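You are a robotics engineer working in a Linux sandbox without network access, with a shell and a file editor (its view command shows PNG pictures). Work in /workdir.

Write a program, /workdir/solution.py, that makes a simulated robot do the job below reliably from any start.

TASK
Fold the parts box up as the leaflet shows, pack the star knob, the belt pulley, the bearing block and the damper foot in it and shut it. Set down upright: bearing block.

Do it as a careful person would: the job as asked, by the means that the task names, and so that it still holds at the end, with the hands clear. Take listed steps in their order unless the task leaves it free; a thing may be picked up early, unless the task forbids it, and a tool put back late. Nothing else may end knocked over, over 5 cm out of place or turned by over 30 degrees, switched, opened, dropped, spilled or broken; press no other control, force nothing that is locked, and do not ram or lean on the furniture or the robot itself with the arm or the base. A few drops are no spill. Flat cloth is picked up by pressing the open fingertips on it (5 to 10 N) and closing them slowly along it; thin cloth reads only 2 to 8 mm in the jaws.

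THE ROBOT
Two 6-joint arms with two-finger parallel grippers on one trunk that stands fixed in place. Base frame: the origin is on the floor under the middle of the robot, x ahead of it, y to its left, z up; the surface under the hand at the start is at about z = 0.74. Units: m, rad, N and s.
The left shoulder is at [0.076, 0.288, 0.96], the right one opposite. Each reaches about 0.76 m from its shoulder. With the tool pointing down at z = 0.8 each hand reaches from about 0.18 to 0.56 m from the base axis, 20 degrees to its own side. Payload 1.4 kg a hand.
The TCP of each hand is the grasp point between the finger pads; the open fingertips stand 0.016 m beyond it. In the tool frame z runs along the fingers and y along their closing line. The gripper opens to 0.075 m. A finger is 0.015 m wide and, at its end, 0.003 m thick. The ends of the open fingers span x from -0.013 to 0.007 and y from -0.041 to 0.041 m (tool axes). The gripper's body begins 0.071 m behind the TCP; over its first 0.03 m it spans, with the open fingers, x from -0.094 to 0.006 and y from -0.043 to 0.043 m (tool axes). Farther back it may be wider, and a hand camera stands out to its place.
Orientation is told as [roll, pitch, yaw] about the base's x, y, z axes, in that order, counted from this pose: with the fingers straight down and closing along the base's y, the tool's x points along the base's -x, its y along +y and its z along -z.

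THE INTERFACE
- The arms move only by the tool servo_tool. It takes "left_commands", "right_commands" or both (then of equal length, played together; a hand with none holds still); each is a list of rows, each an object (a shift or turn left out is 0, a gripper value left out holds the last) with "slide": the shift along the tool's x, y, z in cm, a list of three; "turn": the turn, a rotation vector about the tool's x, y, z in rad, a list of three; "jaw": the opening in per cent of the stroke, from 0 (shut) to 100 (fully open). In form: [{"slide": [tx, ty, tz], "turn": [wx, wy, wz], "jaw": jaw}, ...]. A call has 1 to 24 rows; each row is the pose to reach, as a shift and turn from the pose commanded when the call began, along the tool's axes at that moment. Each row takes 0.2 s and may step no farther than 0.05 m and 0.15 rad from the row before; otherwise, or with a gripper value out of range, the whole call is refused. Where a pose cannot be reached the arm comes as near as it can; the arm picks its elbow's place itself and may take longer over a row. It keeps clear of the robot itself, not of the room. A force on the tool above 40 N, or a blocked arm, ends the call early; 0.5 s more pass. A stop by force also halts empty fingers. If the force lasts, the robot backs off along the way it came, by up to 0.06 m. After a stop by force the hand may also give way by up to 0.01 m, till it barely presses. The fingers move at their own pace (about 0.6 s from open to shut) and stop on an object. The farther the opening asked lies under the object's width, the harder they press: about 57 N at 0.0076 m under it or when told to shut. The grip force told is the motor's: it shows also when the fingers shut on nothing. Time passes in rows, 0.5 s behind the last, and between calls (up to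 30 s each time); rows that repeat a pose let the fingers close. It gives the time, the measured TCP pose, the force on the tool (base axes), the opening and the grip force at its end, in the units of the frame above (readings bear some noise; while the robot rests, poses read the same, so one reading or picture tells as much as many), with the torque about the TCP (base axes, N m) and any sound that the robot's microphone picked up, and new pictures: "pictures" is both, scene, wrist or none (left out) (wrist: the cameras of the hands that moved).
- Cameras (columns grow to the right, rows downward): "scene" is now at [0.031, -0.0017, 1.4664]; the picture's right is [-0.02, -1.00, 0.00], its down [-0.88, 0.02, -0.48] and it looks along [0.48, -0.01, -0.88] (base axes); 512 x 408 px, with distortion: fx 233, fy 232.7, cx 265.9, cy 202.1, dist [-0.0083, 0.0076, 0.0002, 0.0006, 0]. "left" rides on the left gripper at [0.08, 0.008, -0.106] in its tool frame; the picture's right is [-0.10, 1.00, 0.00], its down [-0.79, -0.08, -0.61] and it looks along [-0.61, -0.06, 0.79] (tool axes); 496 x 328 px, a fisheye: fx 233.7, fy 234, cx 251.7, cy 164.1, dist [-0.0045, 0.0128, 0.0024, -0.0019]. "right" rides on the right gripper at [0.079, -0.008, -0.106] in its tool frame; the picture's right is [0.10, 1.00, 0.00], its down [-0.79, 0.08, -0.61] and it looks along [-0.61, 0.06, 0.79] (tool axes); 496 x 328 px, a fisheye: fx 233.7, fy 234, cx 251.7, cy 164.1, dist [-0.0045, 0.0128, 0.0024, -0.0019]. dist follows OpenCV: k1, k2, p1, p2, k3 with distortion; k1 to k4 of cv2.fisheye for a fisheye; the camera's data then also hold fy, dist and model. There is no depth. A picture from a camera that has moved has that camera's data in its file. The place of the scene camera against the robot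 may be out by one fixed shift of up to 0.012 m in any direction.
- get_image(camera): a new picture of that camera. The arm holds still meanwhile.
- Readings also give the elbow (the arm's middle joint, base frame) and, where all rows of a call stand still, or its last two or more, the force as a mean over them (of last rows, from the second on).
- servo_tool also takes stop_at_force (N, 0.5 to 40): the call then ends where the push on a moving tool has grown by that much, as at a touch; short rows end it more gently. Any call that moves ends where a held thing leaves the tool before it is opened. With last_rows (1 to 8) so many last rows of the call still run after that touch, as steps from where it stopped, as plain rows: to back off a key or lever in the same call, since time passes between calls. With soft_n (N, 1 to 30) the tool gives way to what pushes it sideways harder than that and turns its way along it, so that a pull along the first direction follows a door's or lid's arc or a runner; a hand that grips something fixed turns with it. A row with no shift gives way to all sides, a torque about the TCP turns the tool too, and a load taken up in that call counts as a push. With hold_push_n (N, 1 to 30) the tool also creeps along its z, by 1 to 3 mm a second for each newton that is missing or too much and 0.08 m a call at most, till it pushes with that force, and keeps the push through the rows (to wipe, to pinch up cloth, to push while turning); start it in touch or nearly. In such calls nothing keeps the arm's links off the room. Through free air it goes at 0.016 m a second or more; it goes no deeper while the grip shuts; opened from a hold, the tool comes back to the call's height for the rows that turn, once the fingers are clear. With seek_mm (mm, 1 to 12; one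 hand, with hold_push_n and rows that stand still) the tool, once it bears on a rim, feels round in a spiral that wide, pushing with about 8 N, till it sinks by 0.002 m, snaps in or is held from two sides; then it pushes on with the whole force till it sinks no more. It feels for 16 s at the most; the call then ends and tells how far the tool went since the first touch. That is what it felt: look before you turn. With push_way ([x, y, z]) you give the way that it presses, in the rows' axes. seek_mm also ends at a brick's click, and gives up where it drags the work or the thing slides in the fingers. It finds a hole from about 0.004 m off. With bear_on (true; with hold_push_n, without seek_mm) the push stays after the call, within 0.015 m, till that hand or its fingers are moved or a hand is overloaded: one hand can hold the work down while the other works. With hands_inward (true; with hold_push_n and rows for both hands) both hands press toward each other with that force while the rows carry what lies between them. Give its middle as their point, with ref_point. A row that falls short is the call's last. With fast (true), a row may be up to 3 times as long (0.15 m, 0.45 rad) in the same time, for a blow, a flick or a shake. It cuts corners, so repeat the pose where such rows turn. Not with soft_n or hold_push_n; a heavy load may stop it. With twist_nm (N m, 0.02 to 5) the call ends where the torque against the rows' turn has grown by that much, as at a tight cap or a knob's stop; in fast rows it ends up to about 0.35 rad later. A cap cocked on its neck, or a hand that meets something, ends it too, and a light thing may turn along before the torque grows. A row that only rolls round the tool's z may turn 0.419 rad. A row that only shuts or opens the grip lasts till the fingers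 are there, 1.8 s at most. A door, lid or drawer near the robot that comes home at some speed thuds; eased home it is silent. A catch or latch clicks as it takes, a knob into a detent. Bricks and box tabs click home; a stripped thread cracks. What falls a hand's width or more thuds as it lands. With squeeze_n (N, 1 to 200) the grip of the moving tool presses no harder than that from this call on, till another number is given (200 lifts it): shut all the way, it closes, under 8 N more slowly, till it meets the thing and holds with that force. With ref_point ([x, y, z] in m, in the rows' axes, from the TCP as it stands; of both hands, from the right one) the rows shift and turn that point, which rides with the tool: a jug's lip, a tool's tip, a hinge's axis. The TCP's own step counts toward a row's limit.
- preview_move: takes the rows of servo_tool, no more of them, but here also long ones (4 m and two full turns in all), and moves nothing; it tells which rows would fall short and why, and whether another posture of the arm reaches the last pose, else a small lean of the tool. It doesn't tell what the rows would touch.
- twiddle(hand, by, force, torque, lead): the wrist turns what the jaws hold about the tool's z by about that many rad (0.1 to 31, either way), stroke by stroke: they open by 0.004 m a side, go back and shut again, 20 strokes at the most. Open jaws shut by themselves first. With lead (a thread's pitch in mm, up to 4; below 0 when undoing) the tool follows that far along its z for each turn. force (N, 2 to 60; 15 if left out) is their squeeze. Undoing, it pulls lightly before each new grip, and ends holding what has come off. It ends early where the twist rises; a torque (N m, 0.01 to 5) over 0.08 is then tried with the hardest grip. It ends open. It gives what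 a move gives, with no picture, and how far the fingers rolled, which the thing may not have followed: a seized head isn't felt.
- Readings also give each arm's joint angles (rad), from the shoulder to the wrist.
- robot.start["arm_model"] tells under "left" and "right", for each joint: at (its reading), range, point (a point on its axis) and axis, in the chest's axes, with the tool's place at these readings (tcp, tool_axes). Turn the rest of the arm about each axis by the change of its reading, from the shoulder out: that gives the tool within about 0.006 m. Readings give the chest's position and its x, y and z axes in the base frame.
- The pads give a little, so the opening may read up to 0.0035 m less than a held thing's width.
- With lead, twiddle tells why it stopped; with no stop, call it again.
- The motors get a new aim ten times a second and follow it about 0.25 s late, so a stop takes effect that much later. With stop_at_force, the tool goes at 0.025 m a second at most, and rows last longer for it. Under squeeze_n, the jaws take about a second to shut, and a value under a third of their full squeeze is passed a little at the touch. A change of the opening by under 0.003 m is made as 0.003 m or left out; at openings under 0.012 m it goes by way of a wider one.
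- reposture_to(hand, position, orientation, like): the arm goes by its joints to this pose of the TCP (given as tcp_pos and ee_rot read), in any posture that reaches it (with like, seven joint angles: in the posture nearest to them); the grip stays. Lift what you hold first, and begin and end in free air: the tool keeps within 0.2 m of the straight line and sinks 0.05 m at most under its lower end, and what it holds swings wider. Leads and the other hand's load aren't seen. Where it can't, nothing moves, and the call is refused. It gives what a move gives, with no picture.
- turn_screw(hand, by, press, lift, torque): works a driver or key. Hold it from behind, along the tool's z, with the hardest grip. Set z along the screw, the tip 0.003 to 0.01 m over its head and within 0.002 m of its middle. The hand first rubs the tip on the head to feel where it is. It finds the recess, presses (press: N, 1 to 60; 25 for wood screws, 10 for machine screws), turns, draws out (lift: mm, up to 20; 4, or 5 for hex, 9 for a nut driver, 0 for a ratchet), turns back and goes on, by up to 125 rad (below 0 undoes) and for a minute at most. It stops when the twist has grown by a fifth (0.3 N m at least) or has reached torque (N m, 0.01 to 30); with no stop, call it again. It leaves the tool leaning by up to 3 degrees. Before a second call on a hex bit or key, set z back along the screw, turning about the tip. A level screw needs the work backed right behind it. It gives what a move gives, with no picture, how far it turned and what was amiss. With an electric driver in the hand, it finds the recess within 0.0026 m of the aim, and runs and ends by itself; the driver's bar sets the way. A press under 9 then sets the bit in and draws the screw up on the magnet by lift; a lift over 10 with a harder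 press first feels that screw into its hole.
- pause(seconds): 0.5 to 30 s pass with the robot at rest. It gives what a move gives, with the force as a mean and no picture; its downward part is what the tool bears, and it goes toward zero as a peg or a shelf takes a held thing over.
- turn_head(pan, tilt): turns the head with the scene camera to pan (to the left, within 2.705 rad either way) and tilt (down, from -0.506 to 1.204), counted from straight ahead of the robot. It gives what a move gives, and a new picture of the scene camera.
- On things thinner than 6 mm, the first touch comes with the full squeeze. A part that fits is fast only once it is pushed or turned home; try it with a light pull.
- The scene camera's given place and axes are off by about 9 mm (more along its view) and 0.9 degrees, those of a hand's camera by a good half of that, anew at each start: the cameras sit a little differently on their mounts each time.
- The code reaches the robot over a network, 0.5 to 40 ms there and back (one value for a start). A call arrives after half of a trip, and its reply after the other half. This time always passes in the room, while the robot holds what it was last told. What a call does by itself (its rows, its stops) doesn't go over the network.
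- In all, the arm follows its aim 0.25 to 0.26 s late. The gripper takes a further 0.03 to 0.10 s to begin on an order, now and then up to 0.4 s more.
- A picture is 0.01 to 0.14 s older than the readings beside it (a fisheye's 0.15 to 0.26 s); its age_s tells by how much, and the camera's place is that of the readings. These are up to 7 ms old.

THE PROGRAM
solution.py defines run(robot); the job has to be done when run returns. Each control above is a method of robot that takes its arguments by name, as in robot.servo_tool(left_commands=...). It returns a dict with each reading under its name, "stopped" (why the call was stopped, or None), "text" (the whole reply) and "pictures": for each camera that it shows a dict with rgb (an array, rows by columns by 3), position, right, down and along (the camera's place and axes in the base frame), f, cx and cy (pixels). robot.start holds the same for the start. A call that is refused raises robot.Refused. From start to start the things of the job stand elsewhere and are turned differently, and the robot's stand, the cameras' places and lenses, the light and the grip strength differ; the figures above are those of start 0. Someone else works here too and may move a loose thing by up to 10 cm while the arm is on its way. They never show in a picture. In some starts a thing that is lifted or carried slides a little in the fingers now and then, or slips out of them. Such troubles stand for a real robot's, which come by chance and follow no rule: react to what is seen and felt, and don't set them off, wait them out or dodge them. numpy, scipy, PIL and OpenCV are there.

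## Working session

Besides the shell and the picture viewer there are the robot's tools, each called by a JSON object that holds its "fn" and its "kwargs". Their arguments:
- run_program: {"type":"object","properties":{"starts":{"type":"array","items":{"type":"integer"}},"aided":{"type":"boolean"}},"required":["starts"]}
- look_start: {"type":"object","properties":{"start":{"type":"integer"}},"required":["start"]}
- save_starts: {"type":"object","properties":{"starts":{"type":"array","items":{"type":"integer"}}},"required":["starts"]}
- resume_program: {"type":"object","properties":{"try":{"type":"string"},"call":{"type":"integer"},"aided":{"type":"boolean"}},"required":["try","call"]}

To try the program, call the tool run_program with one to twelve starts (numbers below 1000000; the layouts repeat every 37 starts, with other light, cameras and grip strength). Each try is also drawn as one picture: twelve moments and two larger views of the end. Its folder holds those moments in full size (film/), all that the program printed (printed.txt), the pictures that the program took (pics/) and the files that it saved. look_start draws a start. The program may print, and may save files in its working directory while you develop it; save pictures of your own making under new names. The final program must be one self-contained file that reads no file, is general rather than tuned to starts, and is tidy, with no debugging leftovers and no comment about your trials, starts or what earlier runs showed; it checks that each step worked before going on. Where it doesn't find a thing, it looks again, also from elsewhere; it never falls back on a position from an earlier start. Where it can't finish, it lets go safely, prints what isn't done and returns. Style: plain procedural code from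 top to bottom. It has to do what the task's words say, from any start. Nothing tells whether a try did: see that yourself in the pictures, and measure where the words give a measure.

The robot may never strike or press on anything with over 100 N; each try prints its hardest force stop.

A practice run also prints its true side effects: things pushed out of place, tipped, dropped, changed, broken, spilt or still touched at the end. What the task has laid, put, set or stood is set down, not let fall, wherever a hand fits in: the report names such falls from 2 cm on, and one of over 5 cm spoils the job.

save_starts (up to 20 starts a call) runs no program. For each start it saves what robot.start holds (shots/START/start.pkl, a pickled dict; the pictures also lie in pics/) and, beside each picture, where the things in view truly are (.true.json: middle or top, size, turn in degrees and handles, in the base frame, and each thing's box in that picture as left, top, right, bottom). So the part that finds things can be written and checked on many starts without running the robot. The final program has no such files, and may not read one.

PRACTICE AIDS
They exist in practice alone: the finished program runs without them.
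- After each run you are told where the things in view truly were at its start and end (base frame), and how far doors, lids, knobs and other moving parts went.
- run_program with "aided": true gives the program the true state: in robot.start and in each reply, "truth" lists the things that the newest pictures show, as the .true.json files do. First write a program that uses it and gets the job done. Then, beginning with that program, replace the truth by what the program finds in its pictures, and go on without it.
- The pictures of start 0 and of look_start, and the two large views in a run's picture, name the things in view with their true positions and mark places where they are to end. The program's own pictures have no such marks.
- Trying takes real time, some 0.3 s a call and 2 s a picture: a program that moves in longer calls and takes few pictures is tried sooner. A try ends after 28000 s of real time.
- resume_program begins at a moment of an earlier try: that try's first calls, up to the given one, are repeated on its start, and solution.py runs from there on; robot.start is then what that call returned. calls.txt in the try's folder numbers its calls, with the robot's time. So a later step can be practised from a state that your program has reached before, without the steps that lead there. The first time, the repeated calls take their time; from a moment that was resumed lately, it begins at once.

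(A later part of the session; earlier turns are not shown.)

```bash
cd /workdir; wc -l src/*.py exp/*.py | tail -40; cat tools/b.sh
```

```text
   331 src/60_fold.py
   267 src/70_pack.py
    99 src/80_shut.py
    52 src/85_run.py
    24 src/90_dev.py
    23 exp/e1.py
    16 exp/e2.py
    22 exp/e3.py
    16 exp/e4.py
    14 exp/e5.py
    19 exp/e6.py
    20 exp/f1.py
    25 exp/f2.py
    38 exp/g0.py
    26 exp/g1.py
    31 exp/g2.py
    29 exp/g3.py
     9 exp/g4.py
    14 exp/h1.py
    31 exp/h2.py
    19 exp/k0.py
     8 exp/k1.py
    30 exp/k2.py
    25 exp/k3.py
    31 exp/k4.py
    50 exp/k5.py
    26 exp/k6.py
    52 exp/m1.py
     8 exp/m2.py
    19 exp/m3.py
    31 exp/m4.py
    36 exp/m5.py
    18 exp/n1.py
    13 exp/n2.py
    11 exp/p1.py
    57 exp/r0.py
    19 exp/r1.py
    14 exp/s1.py
     3 exp/s2.py
  2608 total
#!/bin/bash
cd /workdir; f=""; for x in "$@"; do f="$f exp/$x.py"; done; cat src/*.py $f > solution.py; python -m py_compile solution.py
```

```bash
cd /workdir; cat src/10_motion.py src/50_hands.py
```

```text
import re
from itertools import permutations

import numpy as np
import cv2
from scipy.ndimage import gaussian_filter1d
from scipy.optimize import least_squares
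from scipy.spatial.transform import Rotation as Rot

SIDE = {'left': 1, 'right': -1}
OTHER = {'left': 'right', 'right': 'left'}
SHOULDER = {'left': np.array([60.0, 300, 960]), 'right': np.array([60.0, -300, 960])}
TABLE = 740.0
DOWN = np.diag([-1.0, 1.0, -1.0])
LIMITS = np.array([[-2.583, 3.019], [-1.535, 2.059], [0.035, 3.054], [-1.535, 1.535], [0.035, 3.106], [-2.059, 2.059]])
STIFFNESS = np.array([270.0, 330, 280, 20, 22, 10])
FRICTION = np.radians([0.05, 0.2, 0.12, 0.25, 0.29, 0.29])
NO_LOAD = np.zeros(6)
STAY = (None, None, None, None)
S = {}


class Trouble(Exception):
    """A step could not be brought about."""


class Halted(Trouble):
    """The robot ended a move early."""


# ---------------------------------------------------------------- geometry

def vec(*a):
    return np.array(a, float)


def norm(v):
    return np.linalg.norm(v, axis=-1)


def unit(v):
    return np.asarray(v, float) / norm(v)[..., None]


def sin(a):
    return np.sin(np.radians(a))


def cos(a):
    return np.cos(np.radians(a))


def wrap(a):
    return (a + 180) % 360 - 180


def rx(a):
    return np.array([[1, 0, 0], [0, cos(a), -sin(a)], [0, sin(a), cos(a)]])


def ry(a):
    return np.array([[cos(a), 0, sin(a)], [0, 1, 0], [-sin(a), 0, cos(a)]])


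def rz(a):
    return np.array([[cos(a), -sin(a), 0], [sin(a), cos(a), 0], [0, 0, 1]])


def turn(v):
    return cv2.Rodrigues(np.asarray(v, float))[0]


def turn_of(R):
    return Rot.from_matrix(R).as_rotvec()


# ---------------------------------------------------------------- arms

def pose_for(hand, q):
    """Tool pose for joint angles (rad)."""
    s, d = SIDE[hand], np.degrees(q)
    base, pitch = rz(-s * d[0]), d[1] + d[2] + d[3]
    wrist = vec(20, 0, 0) + ry(d[1]) @ vec(0, 0, 264) + ry(d[1] + d[2]) @ vec(-60, 0, 245) + ry(pitch) @ vec(0, 0, 74)
    R = base @ ry(pitch) @ rx(s * (90 - d[4])) @ rz(-s * d[5])
    return SHOULDER[hand] + base @ wrist + R @ vec(44, 0, 166.3), R


def joints_for(hand, p, R):
    """Joint angles for a tool pose, and their least distance from a limit (below 0: out of reach)."""
    s = SIDE[hand]
    w = p - R @ vec(44, 0, 166.3) - SHOULDER[hand]
    az = np.arctan2(w[1], w[0])
    L = rz(-np.degrees(az)) @ R
    z = L[:, 2]
    ph = np.arctan2(z[0], z[2]) % (2 * np.pi)
    a, b = np.hypot(w[0], w[1]) - 20 - 74 * np.sin(ph), w[2] - 74 * np.cos(ph)
    l1, l2, d = 264, np.hypot(245, 60), np.hypot(a, b)
    e = np.arccos(np.clip((d * d - l1 * l1 - l2 * l2) / (2 * l1 * l2), -1, 1))
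    q2 = np.arctan2(a, b) - np.arctan2(l2 * np.sin(e), l1 + l2 * np.cos(e))
    q3 = e + np.arctan2(60, 245)
    x0 = vec(np.cos(ph), 0, -np.sin(ph))
    q = vec(-s * az, q2, q3, ph - q2 - q3, np.arccos(np.clip(-s * z[1], -1, 1)), s * np.arctan2(L[:, 1] @ x0, L[:, 0] @ x0))
    return q, min((q - LIMITS[:, 0]).min(), (LIMITS[:, 1] - q).min(), (l1 + l2 - d) / 170)


def true_pose(hand, q, cal):
    """Where the tool really is when the motors read q; cal holds joint offsets and a shift of the arm's foot."""
    p, R = pose_for(hand, q + np.radians(cal[:6]))
    return p + cal[6:9], R


def motor_joints(hand, p, R):
    """What the motors have to read so that the tool really is at p, R, and the least distance from a limit."""
    cal = S['cal'][hand]
    q, room = joints_for(hand, p - cal[6:9], R)
    q = q - np.radians(cal[:6])
    return q, min((q - LIMITS[:, 0]).min(), (LIMITS[:, 1] - q).min(), room + 0.05)


def give(hand, q, load):
    """How far the soft joints yield when the tool exerts a load (force in N, torque about the TCP in N mm)."""
    if not load.any():
        return np.zeros(6)
    p, R = pose_for(hand, q)
    moved = [pose_for(hand, q + step) for step in np.eye(6) * 1e-4]
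    return vec(*[np.r_[a - p, (A @ R.T)[[2, 0, 1], [1, 2, 0]]] @ load for a, A in moved]) * 10 / STIFFNESS


def call(name, **args):
    try:
        reply = getattr(S['robot'], name)(**args)
    except S['robot'].Refused as refusal:
        raise Halted('a move was refused: %s' % refusal)
    if 'left_tcp_pos' in reply:
        S['read'] = reply
    S['reply'] = reply
    S['heard'] += str(reply.get('heard') or '')
    return reply


def read_pose(hand):
    r = S['read']
    return vec(*r[hand + '_tcp_pos']) * 1000, Rot.from_euler('xyz', r[hand + '_ee_rot']).as_matrix() @ DOWN


def read_joints(hand):
    return joints_for(hand, *read_pose(hand))[0]


def where(hand):
    return true_pose(hand, read_joints(hand), S['cal'][hand])


def aim(hand):
    return true_pose(hand, S['aim'][hand], S['cal'][hand])


def gap(hand):
    return S['read'][hand + '_finger_gap'] * 1000


def force(hand):
    return vec(*S['read'][hand + '_wrist_force'])


def rest_at(hand, q):
    S['aim'][hand], S['sent'][hand], S['load'][hand], S['trim'][hand] = q, pose_for(hand, q), np.zeros(6), np.zeros(6)


def begin(robot):
    S.clear()
    S.update(robot=robot, reply=robot.start, read=robot.start, views=[], places=[], folds={}, heard='')
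    S.update({key: {} for key in ('aim', 'sent', 'load', 'trim', 'lag', 'jaw', 'cal', 'tips')})
    for hand in SIDE:
        rest_at(hand, read_joints(hand))
        S['jaw'][hand], S['cal'][hand], S['tips'][hand], S['lag'][hand] = gap(hand), np.zeros(15), [], np.zeros(6)
    for hand in SIDE:
        anchor(hand)


def anchor(hand):
    """In free air: command the hand's aim outright, so that later shifts count from a known pose."""
    q = S['aim'][hand]
    p, R = pose_for(hand, q)
    call('reposture_to', hand=hand, position=(p / 1000).tolist(), orientation=Rot.from_matrix(R @ DOWN).as_euler('xyz').tolist())
    rest_at(hand, q)


def command(hand, p, R, opening, load):
    """The pose to send so that the tool, in spite of friction and softness, is at p, R and exerts the load."""
    q = motor_joints(hand, p, R)[0]
    S['lag'][hand] = np.clip(S['lag'][hand] + q - S['aim'][hand], -FRICTION, FRICTION)
    S['aim'][hand], S['jaw'][hand], S['load'][hand] = q, opening, load
    return (*pose_for(hand, q + give(hand, q, load) + S['lag'][hand] + S['trim'][hand]), opening)


def move(left=None, right=None, step=30, **options):
    """Play lists of poses (position, rotation, opening, load; None: unchanged); pose i of both lists is reached together."""
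    ways = {h: w for h, w in (('left', left), ('right', right)) if w}
    rows = {h: [] for h in ways}
    last = {h: (*aim(h), S['jaw'][h], S['load'][h]) for h in ways}
    for i in range(max(len(w) for w in ways.values())):
        goal = {h: [old if new is None else new for new, old in zip(w[min(i, len(w) - 1)], last[h])] for h, w in ways.items()}
        n = 1
        for h in ways:
            (p0, R0, _, f0), (p1, R1, _, f1) = last[h], goal[h]
            far, angle, load = norm(p1 - p0), norm(turn_of(R0.T @ R1)), norm(f1[:3] - f0[:3])
            n = max(n, int(np.ceil(max(far / step, (far + 5 * load) / 42, (angle + 0.015 * load) / 0.125) - 1e-3)))
        for h in ways:
            (p0, R0, j0, f0), (p1, R1, j1, f1) = last[h], goal[h]
            w = turn_of(R0.T @ R1)
            rows[h] += [(p0 + (p1 - p0) * t, R0 @ turn(w * t), j0 + (j1 - j0) * t, f0 + (f1 - f0) * t) for t in np.arange(1, n + 1) / n]
        last = goal
    for first in range(0, len(next(iter(rows.values()))), 24):
        args = dict(options)
        for h in ways:
            p0, R0 = S['sent'][h]
            part = [command(h, *row) for row in rows[h][first:first + 24]]
            args[h + '_commands'] = [{'slide': (R0.T @ (p - p0) / 10).tolist(), 'turn': turn_of(R0.T @ R).tolist(),
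                                      'jaw': float(np.clip(j / 0.75, 0, 100))} for p, R, j in part]
            S['sent'][h] = part[-1][:2]
        reply = call('servo_tool', **args)
        if reply['stopped'] or 'hand out of reach' in reply['text']:
            rest = {h: [(*aim(h), S['jaw'][h], S['load'][h])] for h in SIDE}
            for h in SIDE:
                if reply['stopped'] or h + ' hand out of reach' in reply['text']:
                    rest_at(h, read_joints(h))
            S['adrift'] = True
            let_slip = re.search(r'row (\d+).*left the tool', reply['stopped'] or '')
            if S.get('carrying') or not let_slip:
                raise Halted(reply['stopped'] or 'a pose was out of reach')
            return move(**{**rest, **{h: rows[h][first + int(let_slip[1]) - 1:] or rows[h][-1:] for h in ways}}, step=step, **options)


def go(hand, *way, **options):
    move(**{hand: list(way)}, **options)


def settle(*hands, **options):
    """In free air: take out what the joints still lack of their aim."""
    for hand in hands:
        S['trim'][hand] = np.clip(S['trim'][hand] + S['aim'][hand] - read_joints(hand), -0.015, 0.015)
    move(**{hand: [STAY] for hand in hands}, **options)


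# ---------------------------------------------------------------- hands at the box
# A pose is (position, rotation, opening, load). Turns R are told in the box frame, counted from straight down:
# rz(90) has the camera toward the front, rx(+) tilts the hand toward the front and ry(+) toward the right.

HAND = {1: 'right', -1: 'left'}
MIRROR = np.diag([-1.0, 1.0, 1.0])
FINGER = np.array([(6 - u * (13 + h), v * (2.6 + 0.27 * h), 16 - h)
                   for h in np.arange(0, 72, 1.5) for u in np.linspace(0, 1, 8) for v in (0, 1)])
BODY = np.array([(x, y, z) for x in (-97, 10) for y in (-62, 62) for z in (-50, -95)] + [(102, 0, -100), (102, 0, -132), (0, 45, 10), (0, -45, 10)])


def here():
    return box_frame(S['places'][-1])


def sided(s, R):
    """A turn for the right hand (s = 1), or its mirror image for the left one (s = -1)."""
    return R if s > 0 else MIRROR @ R @ MIRROR @ rz(180)


def lean(toward, by, yaw):
    return rz(toward) @ ry(by) @ rz(yaw - toward)


def blend(R0, R1, share):
    return R0 @ turn(turn_of(R0.T @ R1) * np.clip(share, 0, 1))


def corner(R, y=0):
    """The lower corner of a fingertip."""
    return min(((6, y, 16), (-7, y, 16)), key=lambda at: (R @ DOWN @ at)[2])


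def pose(point, R, at=(0, 0, 16), jaw=None, push=(0, 0, 0)):
    """The pose that has the tool's point `at` on a point of the box frame and pushes there."""
    c, B = here()
    R, F = B @ R @ DOWN, B @ vec(*push)
    return c + B @ vec(*point) - R @ vec(*at), R, jaw, np.r_[F, np.cross(R @ vec(*at), F)]


def shifted(p, by, jaw=None):
    """A pose moved along the box's axes, without its load."""
    return p[0] + here()[1] @ vec(*by), p[1], p[2] if jaw is None else jaw, NO_LOAD


def backed(p, by, jaw=None):
    """A pose drawn back along the fingers, without its load."""
    return p[0] - p[1][:, 2] * by, p[1], p[2] if jaw is None else jaw, NO_LOAD


def pitched(p, angle, up=0):
    """A pose carried along when the box is tipped forward about its front crease."""
    c, B = here()
    pivot, W = c + B @ vec(0, -72, 0), B @ rx(angle) @ B.T
    return pivot + W @ (p[0] - pivot) + UP * up, W @ p[1], p[2], p[3]


def spot(name, folds, x, y, z=0):
    R, t = frames(folds)[name]
    return t + R @ vec(x, y, z)


def finger_points(opening, fingers=(-1, 1)):
    return np.vstack([(FINGER + [0, opening / 2, 0]) * [1, s, 1] for s in fingers])


def against(name, folds, at, R, opening=0, finger=0, push=0, off=0):
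    """The pose at which a finger (0: both) just bears on a panel's outer face, with its tip over the point `at` of the blank."""
    Rp, t = frames(folds)[name]
    tip = vec(0, finger * opening / 2, 16)
    points = (finger_points(opening, [finger] if finger else [-1, 1]) - tip) @ (R @ DOWN).T @ Rp + vec(*at, 0)
    outline = np.array(PANELS[name][3], float)[[0, 1, 10, 11] if name == 'inner' else slice(None)]
    way, d = unit(np.roll(outline, -1, 0) - outline), points[:, None, :2] - outline
    depth = points[(way[:, 0] * d[..., 1] - way[:, 1] * d[..., 0] > 0).all(1), 2].max()
    return pose(t + Rp @ vec(*at, -depth - off), R, tip, opening, Rp[:, 2] * push)


def pinch(name, folds, at, heading, flip, opening=0):
    """The pose that has a panel between the pads, the fingers pointing along it in the direction heading of the blank."""
    Rp, t = frames(folds)[name]
    z, y = vec(cos(heading), sin(heading), 0), UP * flip
    return pose(t + Rp @ vec(*at, 1.5), Rp @ np.stack([np.cross(y, z), y, z], 1) @ DOWN, (0, 0, 0), opening)


def two_tips(a, b, push_a, push_b, pitch):
    """The pose with one fingertip on a and the other on b, each pushing, and the camera toward the front."""
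    c, B = here()
    y, opening = unit(b - a), norm(b - a)
    z = unit(np.cross(y, vec(0, cos(pitch), sin(pitch))))
    R = B @ np.stack([np.cross(y, z), y, z], 1)
    load = sum(np.r_[B @ F, np.cross(R @ vec(0, s * opening / 2, 16), B @ F)] for F, s in ((push_a, -1), (push_b, 1)))
    return c + B @ (a + b) / 2 - R[:, 2] * 16, R, opening, load


def on_map(layer, points):
    return sample(layer, (points[..., 1::-1] - [MAP_Y[0, 0], MAP_X[0, 0]]) / CELL, edge=cv2.BORDER_REPLICATE)


def room(hand, poses):
    """How far the arm stays from its limits (rad) and the hand from the robot's plate, its shoulder and the leaflet's stand (dm)."""
    joints, margins = zip(*[motor_joints(hand, *p[:2]) for p in poses])
    body = np.array([p + BODY @ R.T for p, R in (pose_for(hand, q) for q in joints)])
    plate = norm(body - np.clip(body, [-300, -500, 785], [163, 500, 862])).min() - 8
    shoulder = norm((body - SHOULDER[hand])[..., :2]).min() - 85
    stand = on_map(S['stand'], body - (body[..., 2:] - TABLE) * [0.55, 0, 0]).min() if 'stand' in S else 99
    return min(*margins, plate / 100, shoulder / 100, stand / 100)


def easiest(hand, choices, poses_for):
    """The first choice that leaves the arm ample room at all its poses, or else the one that leaves the most."""
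    return max(choices, key=lambda choice: min(room(hand, poses_for(choice)), 0.25))


def jaws(squeeze=40, **openings):
    """Open or shut the fingers where the hands stand."""
    move(**{hand: [(None, None, opening, None)] + [STAY] * 3 for hand, opening in openings.items()}, squeeze_n=squeeze)


def travel(over=0, **goals):
    """Through free air to the goals: straight, or if need be by way of a height over the table, turning as the joints would."""
    ways = {}
    for hand, (p1, R1, opening, _) in goals.items():
        p0, R0 = aim(hand)
        a, b = [easiest(hand, [vec(*p[:2], max(p[2], TABLE + over)) + unit(SHOULDER[hand] - p) * [k, k, 0] * (p[2] < TABLE + over) for k in (0, 10, 20)],
                        lambda c: [(c, R)]) for p, R in ((p0, R0), (p1, R1))]
        qa, qb = motor_joints(hand, a, R0)[0], motor_joints(hand, b, R1)[0]
        across = []
        for t in (0.2, 0.4, 0.6, 0.8):
            (swung, R), straight = true_pose(hand, qa + (qb - qa) * t, S['cal'][hand]), a + (b - a) * t
            swung[2] = max(swung[2], straight[2])
            across.append(easiest(hand, [(straight + (swung - straight) * k, R, None, NO_LOAD) for k in (0, 0.5, 1)], lambda p: [p]))
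        ways[hand] = [(a, R0, None, NO_LOAD), (a, R0, opening, NO_LOAD), *across, (b, R1, opening, NO_LOAD), (p1, R1, opening, NO_LOAD)]
    move(**ways, step=40)


def parked(hand):
    return vec(215, 470 * SIDE[hand], 960), rz(20 * SIDE[hand]) @ DOWN, None, NO_LOAD


def park(*hands):
    """Draw the hands back beside the robot; by the joints, where the direct way is barred."""
    try:
        travel(130, **{hand: parked(hand) for hand in hands})
    except Halted:
        let_go()
        for hand in hands:
            S['aim'][hand] = motor_joints(hand, *parked(hand)[:2])[0]
            anchor(hand)


def aside(hand):
    """Out of the other hand's way, and not far."""
    return vec(330, S['places'][-1][1] * 0.6 + SIDE[hand] * 320, 930), DOWN, None, NO_LOAD
```

```bash
cd /workdir; cat src/80_shut.py src/85_run.py src/55_look.py; cat exp/r0.py exp/r1.py exp/s2.py
```

```text
# ---------------------------------------------------------------- shutting

def lid_folds(angle, wings=60):
    """The folds with the lid turned by angle from lying flat behind the box (180: shut)."""
    back = min(angle, 90)
    return {**S['folds'], 'back': back, 'lid': angle - back, 'left wing': wings, 'right wing': wings}


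def astride(angle, wings, down=3, inward=0, ahead=6, up=0):
    """The right hand with one fingertip on the flap's root and the other on the right wing."""
    folds = lid_folds(angle, wings)
    on_top = spot('lid', folds, 50, 247.1) + [0, -ahead, up]
    return two_tips(spot('right wing', folds, 103.7, 212.8), on_top, vec(-inward, 0, 0), vec(0, 0, -down), 5)


def straddle(angle, wings, down=0, inward=0, off=0, along=90, x=56, wide=False, ahead=0):
    """The left hand with one fingertip on the lid and the other on the left wing, or wide of it."""
    folds = lid_folds(angle, wings)
    on_lid = spot('lid', folds, -x, 114.8 + along, -off) + [0, 5, 0]
    outer = on_lid + [-45, 0, -20] if wide else spot('left wing', folds, -103.7, 118.8 + along) + [0, 5, 0]
    return two_tips(on_lid, outer, vec(0, -ahead, -down), vec(inward, 0, 0), 8)


def stand_lid():
    """The left hand holds the front wall; the right one pushes the lid over the vertical and pins it by the flap's root."""
    low, high = turn(np.radians([21, 44, 0])) @ rz(65), rx(5) @ ry(45) @ rz(90)
    R = ry(-30)

    def front(opening=0, down=0):
        return pose((-42, -68.2, 29), R, corner(R), opening, (0, 0, -down))

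    def behind(angle, x, along, opening, push, off=0):
        return against('lid', lid_folds(angle), (x, 114.8 + along), blend(low, high, (angle - 45) / 50), opening, 1, push, off)

    def on_flap(angle, along, down, up=0):
        return pose(spot('flap', lid_folds(angle), 54, 247.1 + along) + UP * up, high, (0, 30, 16), 60, (0, 0, -down))

    first = behind(max(fold('back') + fold('lid') / 2 - 5, 39), 66, 55, 0, 0, 6)
    travel(100, left=backed(front(26), 45), right=shifted(first, (50, 0, 0)))
    settle('left')
    go('left', front(26), step=12)
    jaws(left=0)
    if not 5 < gap('left') < 16:
        raise Trouble('the front wall is not between the fingers')
    move(left=[front(0, 5)], right=[first], step=15)
    settle('right')
    keys = ((55, 66, 60, 0, 2), (70, 64, 72, 0, 2), (85, 60, 92, 20, 2), (100, 56, 108, 50, 2), (112, 54, 120, 60, 1.5))
    S['folds'].update(back=90, lid=26)
    go('right', *[behind(*key) for key in keys], step=12)
    go('right', on_flap(113, 0, 0, 8), on_flap(113, 7, 0, 3), on_flap(116, 6, 3.5), step=12)
    jaws(left=26)
    go('left', backed(front(26), 30), pose((-100, -75, 75), R @ rz(15), jaw=0), pose((-160, -75, 80), R @ rz(55)), step=20)


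def wings_in():
    """Press both wings in beyond a right angle and lower the lid until they are between the side walls."""
    def play(*keys):
        move(right=[astride(angle, wings, right, inward, 4, up) for angle, wings, inward, right, up, _, _ in keys],
             left=[straddle(angle, wings - 8, left, inward * 0.9, off) for angle, wings, inward, _, _, left, off in keys], step=6)

    rest = min(fold('left wing'), fold('right wing'), 64)
    ready = straddle(122, rest - 15, off=8)
    move(right=[astride(118, rest - 15), astride(122, rest - 8)], left=[shifted(ready, (-50, 10, 25)), ready], step=20)
    settle('left')
    play((122, rest, 0, 3, 0, 0, 6), (122, 83, 2, 3, 0, 0, 4), (123, 105, 4.5, 3, 0, 0, 2), (125, 105, 4.5, 3, 0, 1, 0), (127, 105, 4.5, 1.5, 9, 2.5, 0))
    S['folds'].update({'lid': 64, 'left wing': 90, 'right wing': 90})
    play((135, 105, 4.5, 1.5, 9, 2.5, 0), (143, 105, 4.5, 1, 9, 2.5, 0), (151, 102, 4, 1, 9, 2.5, 0))
    play((153, 82, 0, 0, 9, 3, 0), (154, 72, 0, 0, 9, 3, 0))


def flap_in():
    """The left hand bears on the lid while the right one pushes the flap behind the front wall; then the lid is pressed home."""
    def bear(angle, down, ahead=0, off=0, along=50):
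        return straddle(angle, 70, down, 0, off, along, 52, True, ahead)

    def tuck(angle, flap, push=0, along=26, off=0):
        return against('flap', {**lid_folds(angle), 'flap': flap}, (0, 247.1 + along), rx(15) @ ry(40) @ rz(180), 0, 0, push, off)

    right, ready = (*aim('right'), None, NO_LOAD), tuck(158, min(fold('flap'), 60) - 8, off=6)
    move(right=[shifted(right, (20, 0, 25)), shifted(right, (40, -50, 30), 0)], left=[bear(155, 3, along=90), bear(158, 4, along=90)], step=12)
    go('right', shifted(ready, (0, -12, 20)), ready, step=20)
    settle('right')
    go('left', bear(157, 0, off=4, along=90), bear(157, 0, off=5), bear(157, 0), bear(157, 5), step=12)
    move(right=[tuck(158, 62), tuck(158, 76, 2), tuck(158, 90, 4), tuck(158, 106, 5.5)],
         left=[bear(157, 5), bear(157, 5, 1), bear(157, 6, 2), bear(157, 8, 3.5)], step=4)
    move(right=[tuck(163, 104, 5.5), tuck(169, 97, 5.5, 17)], left=[bear(163, 11, 3.5), bear(170, 12, 3)], step=3)
    S['folds'].update(lid=90, flap=90)
    move(right=[tuck(169, 97, 0, 15, 10), shifted(tuck(169, 97, 0, 15, 30), (0, 0, 20))], left=[bear(173, 12)], step=8)
    go('left', bear(177, 14), bear(180, 18), STAY, step=4)
    call('pause', seconds=6)
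    go('left', bear(180, 0), bear(180, 0, off=60), step=10)


def shut_lid(attempt):
    stand_lid()
    wings_in()
    flap_in()


# ---------------------------------------------------------------- the job

def let_go():
    """Open whichever hand holds something, draw both back and up, and start afresh from where they then are."""
    for _ in range(3):
        for hand in SIDE:
            rest_at(hand, read_joints(hand))
        try:
            jaws(**{hand: min(gap(hand) + 18, 75) if S['read'][hand + '_grasp_force'] > 3 and gap(hand) > 1 else gap(hand) for hand in SIDE})
            backs = {hand: backed((*aim(hand), None), 20) for hand in SIDE if aim(hand)[0][2] < TABLE + 200}
            if backs:
                move(**{hand: [p, (p[0] + unit(UP - p[1][:, 2]) * 55, None, None, None)] for hand, p in backs.items()}, step=15)
            break
        except Halted:
            continue
    for hand in SIDE:
        anchor(hand)


def bring_about(what, action, done, will_do=None, tries=3):
    """Do a step and look at the result; do it again while it has not worked."""
    for attempt in range(tries):
        if done():
            return
        try:
            action(attempt)
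        except Trouble as trouble:
            print('%s: %s' % (what, trouble))
            let_go()
        look()
    if not (will_do or done)():
        raise Trouble(what + ' did not come about')


def fold_walls():
    for s in (1, -1):
        name = HAND[s] + ' side'
        bring_about(name + "'s crease", lambda attempt: crease_side(s, attempt), lambda: fold(name) > 8, tries=4)
    for s in (-1, 1):
        name = HAND[s] + ' side'
        bring_about(name, lambda attempt: fold_side(s, attempt), lambda: fold(name) > 81.5, lambda: fold(name) > 78)
    for s in (1, -1):
        name = HAND[s] + ' front ear'
        bring_about(name, lambda attempt: fold_front_ear(s, attempt), lambda: fold(name) > 79, lambda: fold(name) > 65)
    bring_about('front crease', crease_front, lambda: fold('front') > 14)
    bring_about('front wall', roll_front, lambda: fold('front') > 80 and fold('rim') + fold('inner') > 165)
    bring_about('tabs', seat_front, lambda: S['heard'].count('click') >= 2, lambda: fold('rim') > 82)
    for s in (-1, 1):
        name = HAND[s] + ' back ear'
        bring_about(name, lambda attempt: fold_back_ear(s, attempt), lambda: fold(name) > 78, lambda: fold(name) > 65)


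# ---------------------------------------------------------------- looking

def watching(point, R, distance, opening=75):
    """The pose from which a hand's camera sees a point of the box frame, clear of the fingers."""
    return pose(point, R, vec(80, 0, -106) + vec(-0.38, 0, 0.925) * distance, opening)


def look_pose(hand):
    s = -SIDE[hand]
    choices = [watching((15 * s, 0, 20), rx(t) @ ry(by * s) @ rz(90), 275) for t, by in ((0, 22), (8, 26), (12, 32), (16, 38))]
    return easiest(hand, choices, lambda p: [p])
REC=[]; _call=call; _bring=bring_about; _drag=drag_blank; _sight=sight_blank
DEV={'pics':False,'split':24}; TR=open('trace.txt','w')
def call(name,**a):
    import sys
    S['calls']=S.get('calls',0)+1
    if DEV['pics'] and name=='servo_tool' and 'pictures' not in a: a['pictures']='wrist'
    r=_call(name,**a)
    if name=='turn_head': REC.append(dict(tag='scene',pic=r['pictures']['scene'],truth=T(),calls=S['calls']))
    f=sys._getframe(1); names=[]
    while f and len(names)<2:
        if f.f_code.co_name not in('move','go','play'): names.append(f.f_code.co_name+(':%d'%(f.f_lineno-f.f_code.co_firstlineno) if f.f_code.co_name not in('travel','jaws','settle','snap') else ''))
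        f=f.f_back
    if S['places']:
        c,B=here(); hh=[h for h in SIDE if h+'_commands' in a]; Tr=T(); fo=tf(Tr); inv={v:k for k,v in MINE.items()}; old=S.setdefault('traced',{})
        ch=' '.join(f'{inv[k]}{v:.0f}' for k,v in fo.items() if abs(v-old.get(k,0))>1.5); old.update({k:v for k,v in fo.items() if abs(v-old.get(k,0))>1.5})
        i3=lambda v:','.join('%.0f'%x for x in v).replace('-0,','0,')
        tip=lambda p:p[0]+p[1][:,2]*16
        d=''
        if 'parts box' in Tr and 'err' in S:
            d=tb(Tr)+S['err']-S['places'][-1]; d[2]=wrap(d[2]); d[:2]=B[:2,:2].T@d[:2]; t=Tr['parts box']['tilt']; d=(f'box d{i3(d)}' if abs(d).max()>1.5 else '')+(f' t{t}' if t else '')
        print(S['calls'],names[0] if ':' in names[0] else names[0]+'<'+names[1],*[f"{h[0].upper()}[{i3(B.T@(tip(aim(h))-c))}] e{i3(B.T@(tip(where(h))-tip(aim(h))))} F{i3(B.T@force(h))} g{gap(h):.0f}" for h in hh],ch,d,r.get('heard') or '',
              'STOP '+r['stopped'][:70] if r.get('stopped') else '','REACH '+r['text'][r['text'].index('out of reach')-30:][:200] if 'out of reach' in r.get('text','') else '',file=TR,flush=True)
    return r
import inspect
exec(open('/workdir/src/10_motion.py').read().split('def move(')[1].split('def go(')[0].join(['def move(','']).replace(', 24):',", DEV['split']):").replace('first + 24',"first + DEV['split']"))
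def slim(v): return {**v,'pic':{k:x for k,x in v['pic'].items() if k not in('light','free')}}
def state(): return pickle.loads(pickle.dumps({k:v for k,v in S.items() if k not in('robot','reply','read','views','tips')}))
def dump(): pickle.dump(REC,open('rec.pkl','wb'))
def look():
    travel(**{h:look_pose(h) for h in SIDE})
    if S.pop('adrift',0): anchor('left'); anchor('right')
    views=snap(*SIDE); Tr=T(); before=state()
    if 'err' not in S: S['err']=S['places'][-1]-tb(Tr); S['err'][2]=wrap(S['err'][2]); print('err',S['err'],'edge',round(S['edge']),'taken',round(S['taken']))
    if 'parts box' in Tr: S['places'].append(tb(Tr)+S['err'])
    S['folds'].update(tf(Tr))
    REC.append(dict(tag=S.get('step'),views=[slim(v) for v in views],truth=Tr,before=before,state=state(),calls=S['calls']))
    old=before.get('shown',{}); new={k:round(v) for k,v in tf(Tr).items() if abs(v-old.get(k,0))>3.5}; S['shown']={**old,**new}
    inv={v:k for k,v in MINE.items()}; d=S['places'][-1]-before['places'][-1]
    print(f"{S['calls']}:"+' '.join(f'{inv[k]}{v}' for k,v in new.items())+(f' d{np.round(d).astype(int)}' if abs(d).max()>4 else ''),end='; ')
def bring_about(what,*a,**k):
    S['step']=what; _bring(what,*a,**k)
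def sight_blank(hand,number):
    n=len(S['views']); ok=_sight(hand,number)
    if not ok: print('miss',hand[0],number,end='; ')
    if ok and S.get('dragged') is not None and 'parts box' in T():
        d=tb(T())-S.pop('dragged'); d[2]=wrap(d[2]); print('drag',np.round(d).astype(int),end='; ')
    return ok
def drag_blank(path):
    _drag(path); S['dragged']=S['places'][-1].copy()
def restore(robot,run,calls):
    r=[r for r in pickle.load(open(f'/workdir/runs/{run}/rec.pkl','rb')) if r['calls']==calls and 'state' in r][0]
    S.clear(); S.update(r['state'],robot=robot,reply=robot.start,read=robot.start,views=[],tips={h:[] for h in SIDE})
def guarded(job):
    try: job()
    except Exception as e:
        import traceback; print('FAIL',S.get('calls'),repr(e)[:150],[(f.name,f.lineno) for f in traceback.extract_tb(e.__traceback__)][-4:])
    dump()
_find=find_part; _pp=pack_part
def find_part(name,pic,cam,near=None):
    o,p=_find(name,pic,cam,near); t=T().get(name)
    REC.append(dict(tag='part',name=name,pic={k:x for k,x in pic.items() if k not in('light','free')},cam=cam,near=near,truth=t,calls=S['calls']))
    if t and o>0: d=p[:2]-vec(*t['centre'][:2])*1000-S['err'][:2]; print(S['calls'],'see',name,f'{o:.2f}',np.round(d,1),round(wrap(2*(p[2]-t['yaw']))/2) if name==BLOCK else '',file=TR)
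    else: print(S['calls'],'see',name,o,bool(t),file=TR)
    return o,p
def pack_part(name,waiting,plan):
    _pp(name,waiting,plan); t=T().get(name); c,B=here()
    print(f"{S['calls']}:{name[:3]} {plan[1][0]}{plan[2]}",np.round((B.T@(vec(*t['centre'])*1000+[*S['err'][:2],0]-c))[:2]-SPOTS[S['packed'][name]][:2]).astype(int) if t else '?',f"t{t['tilt']}" if t and t['tilt'] else '',end='; ')
def ending():
    S['step']='pack'; pack(); look()
    S['step']='shut'; straighten(work_place('shut')); shut_lid(0); look()
def lid_on():
    S['step']='lid'; fold_lid(0); look(); ending()
def run(robot):
    def job():
        begin(robot); locate_blank(); place_blank(); look(); fold_walls(); lid_on()
    guarded(job)
def run(robot):
    restore(robot,'082_start22',354); DEV['split']=8
    guarded(lambda:(shut_lid(0),look()))
```

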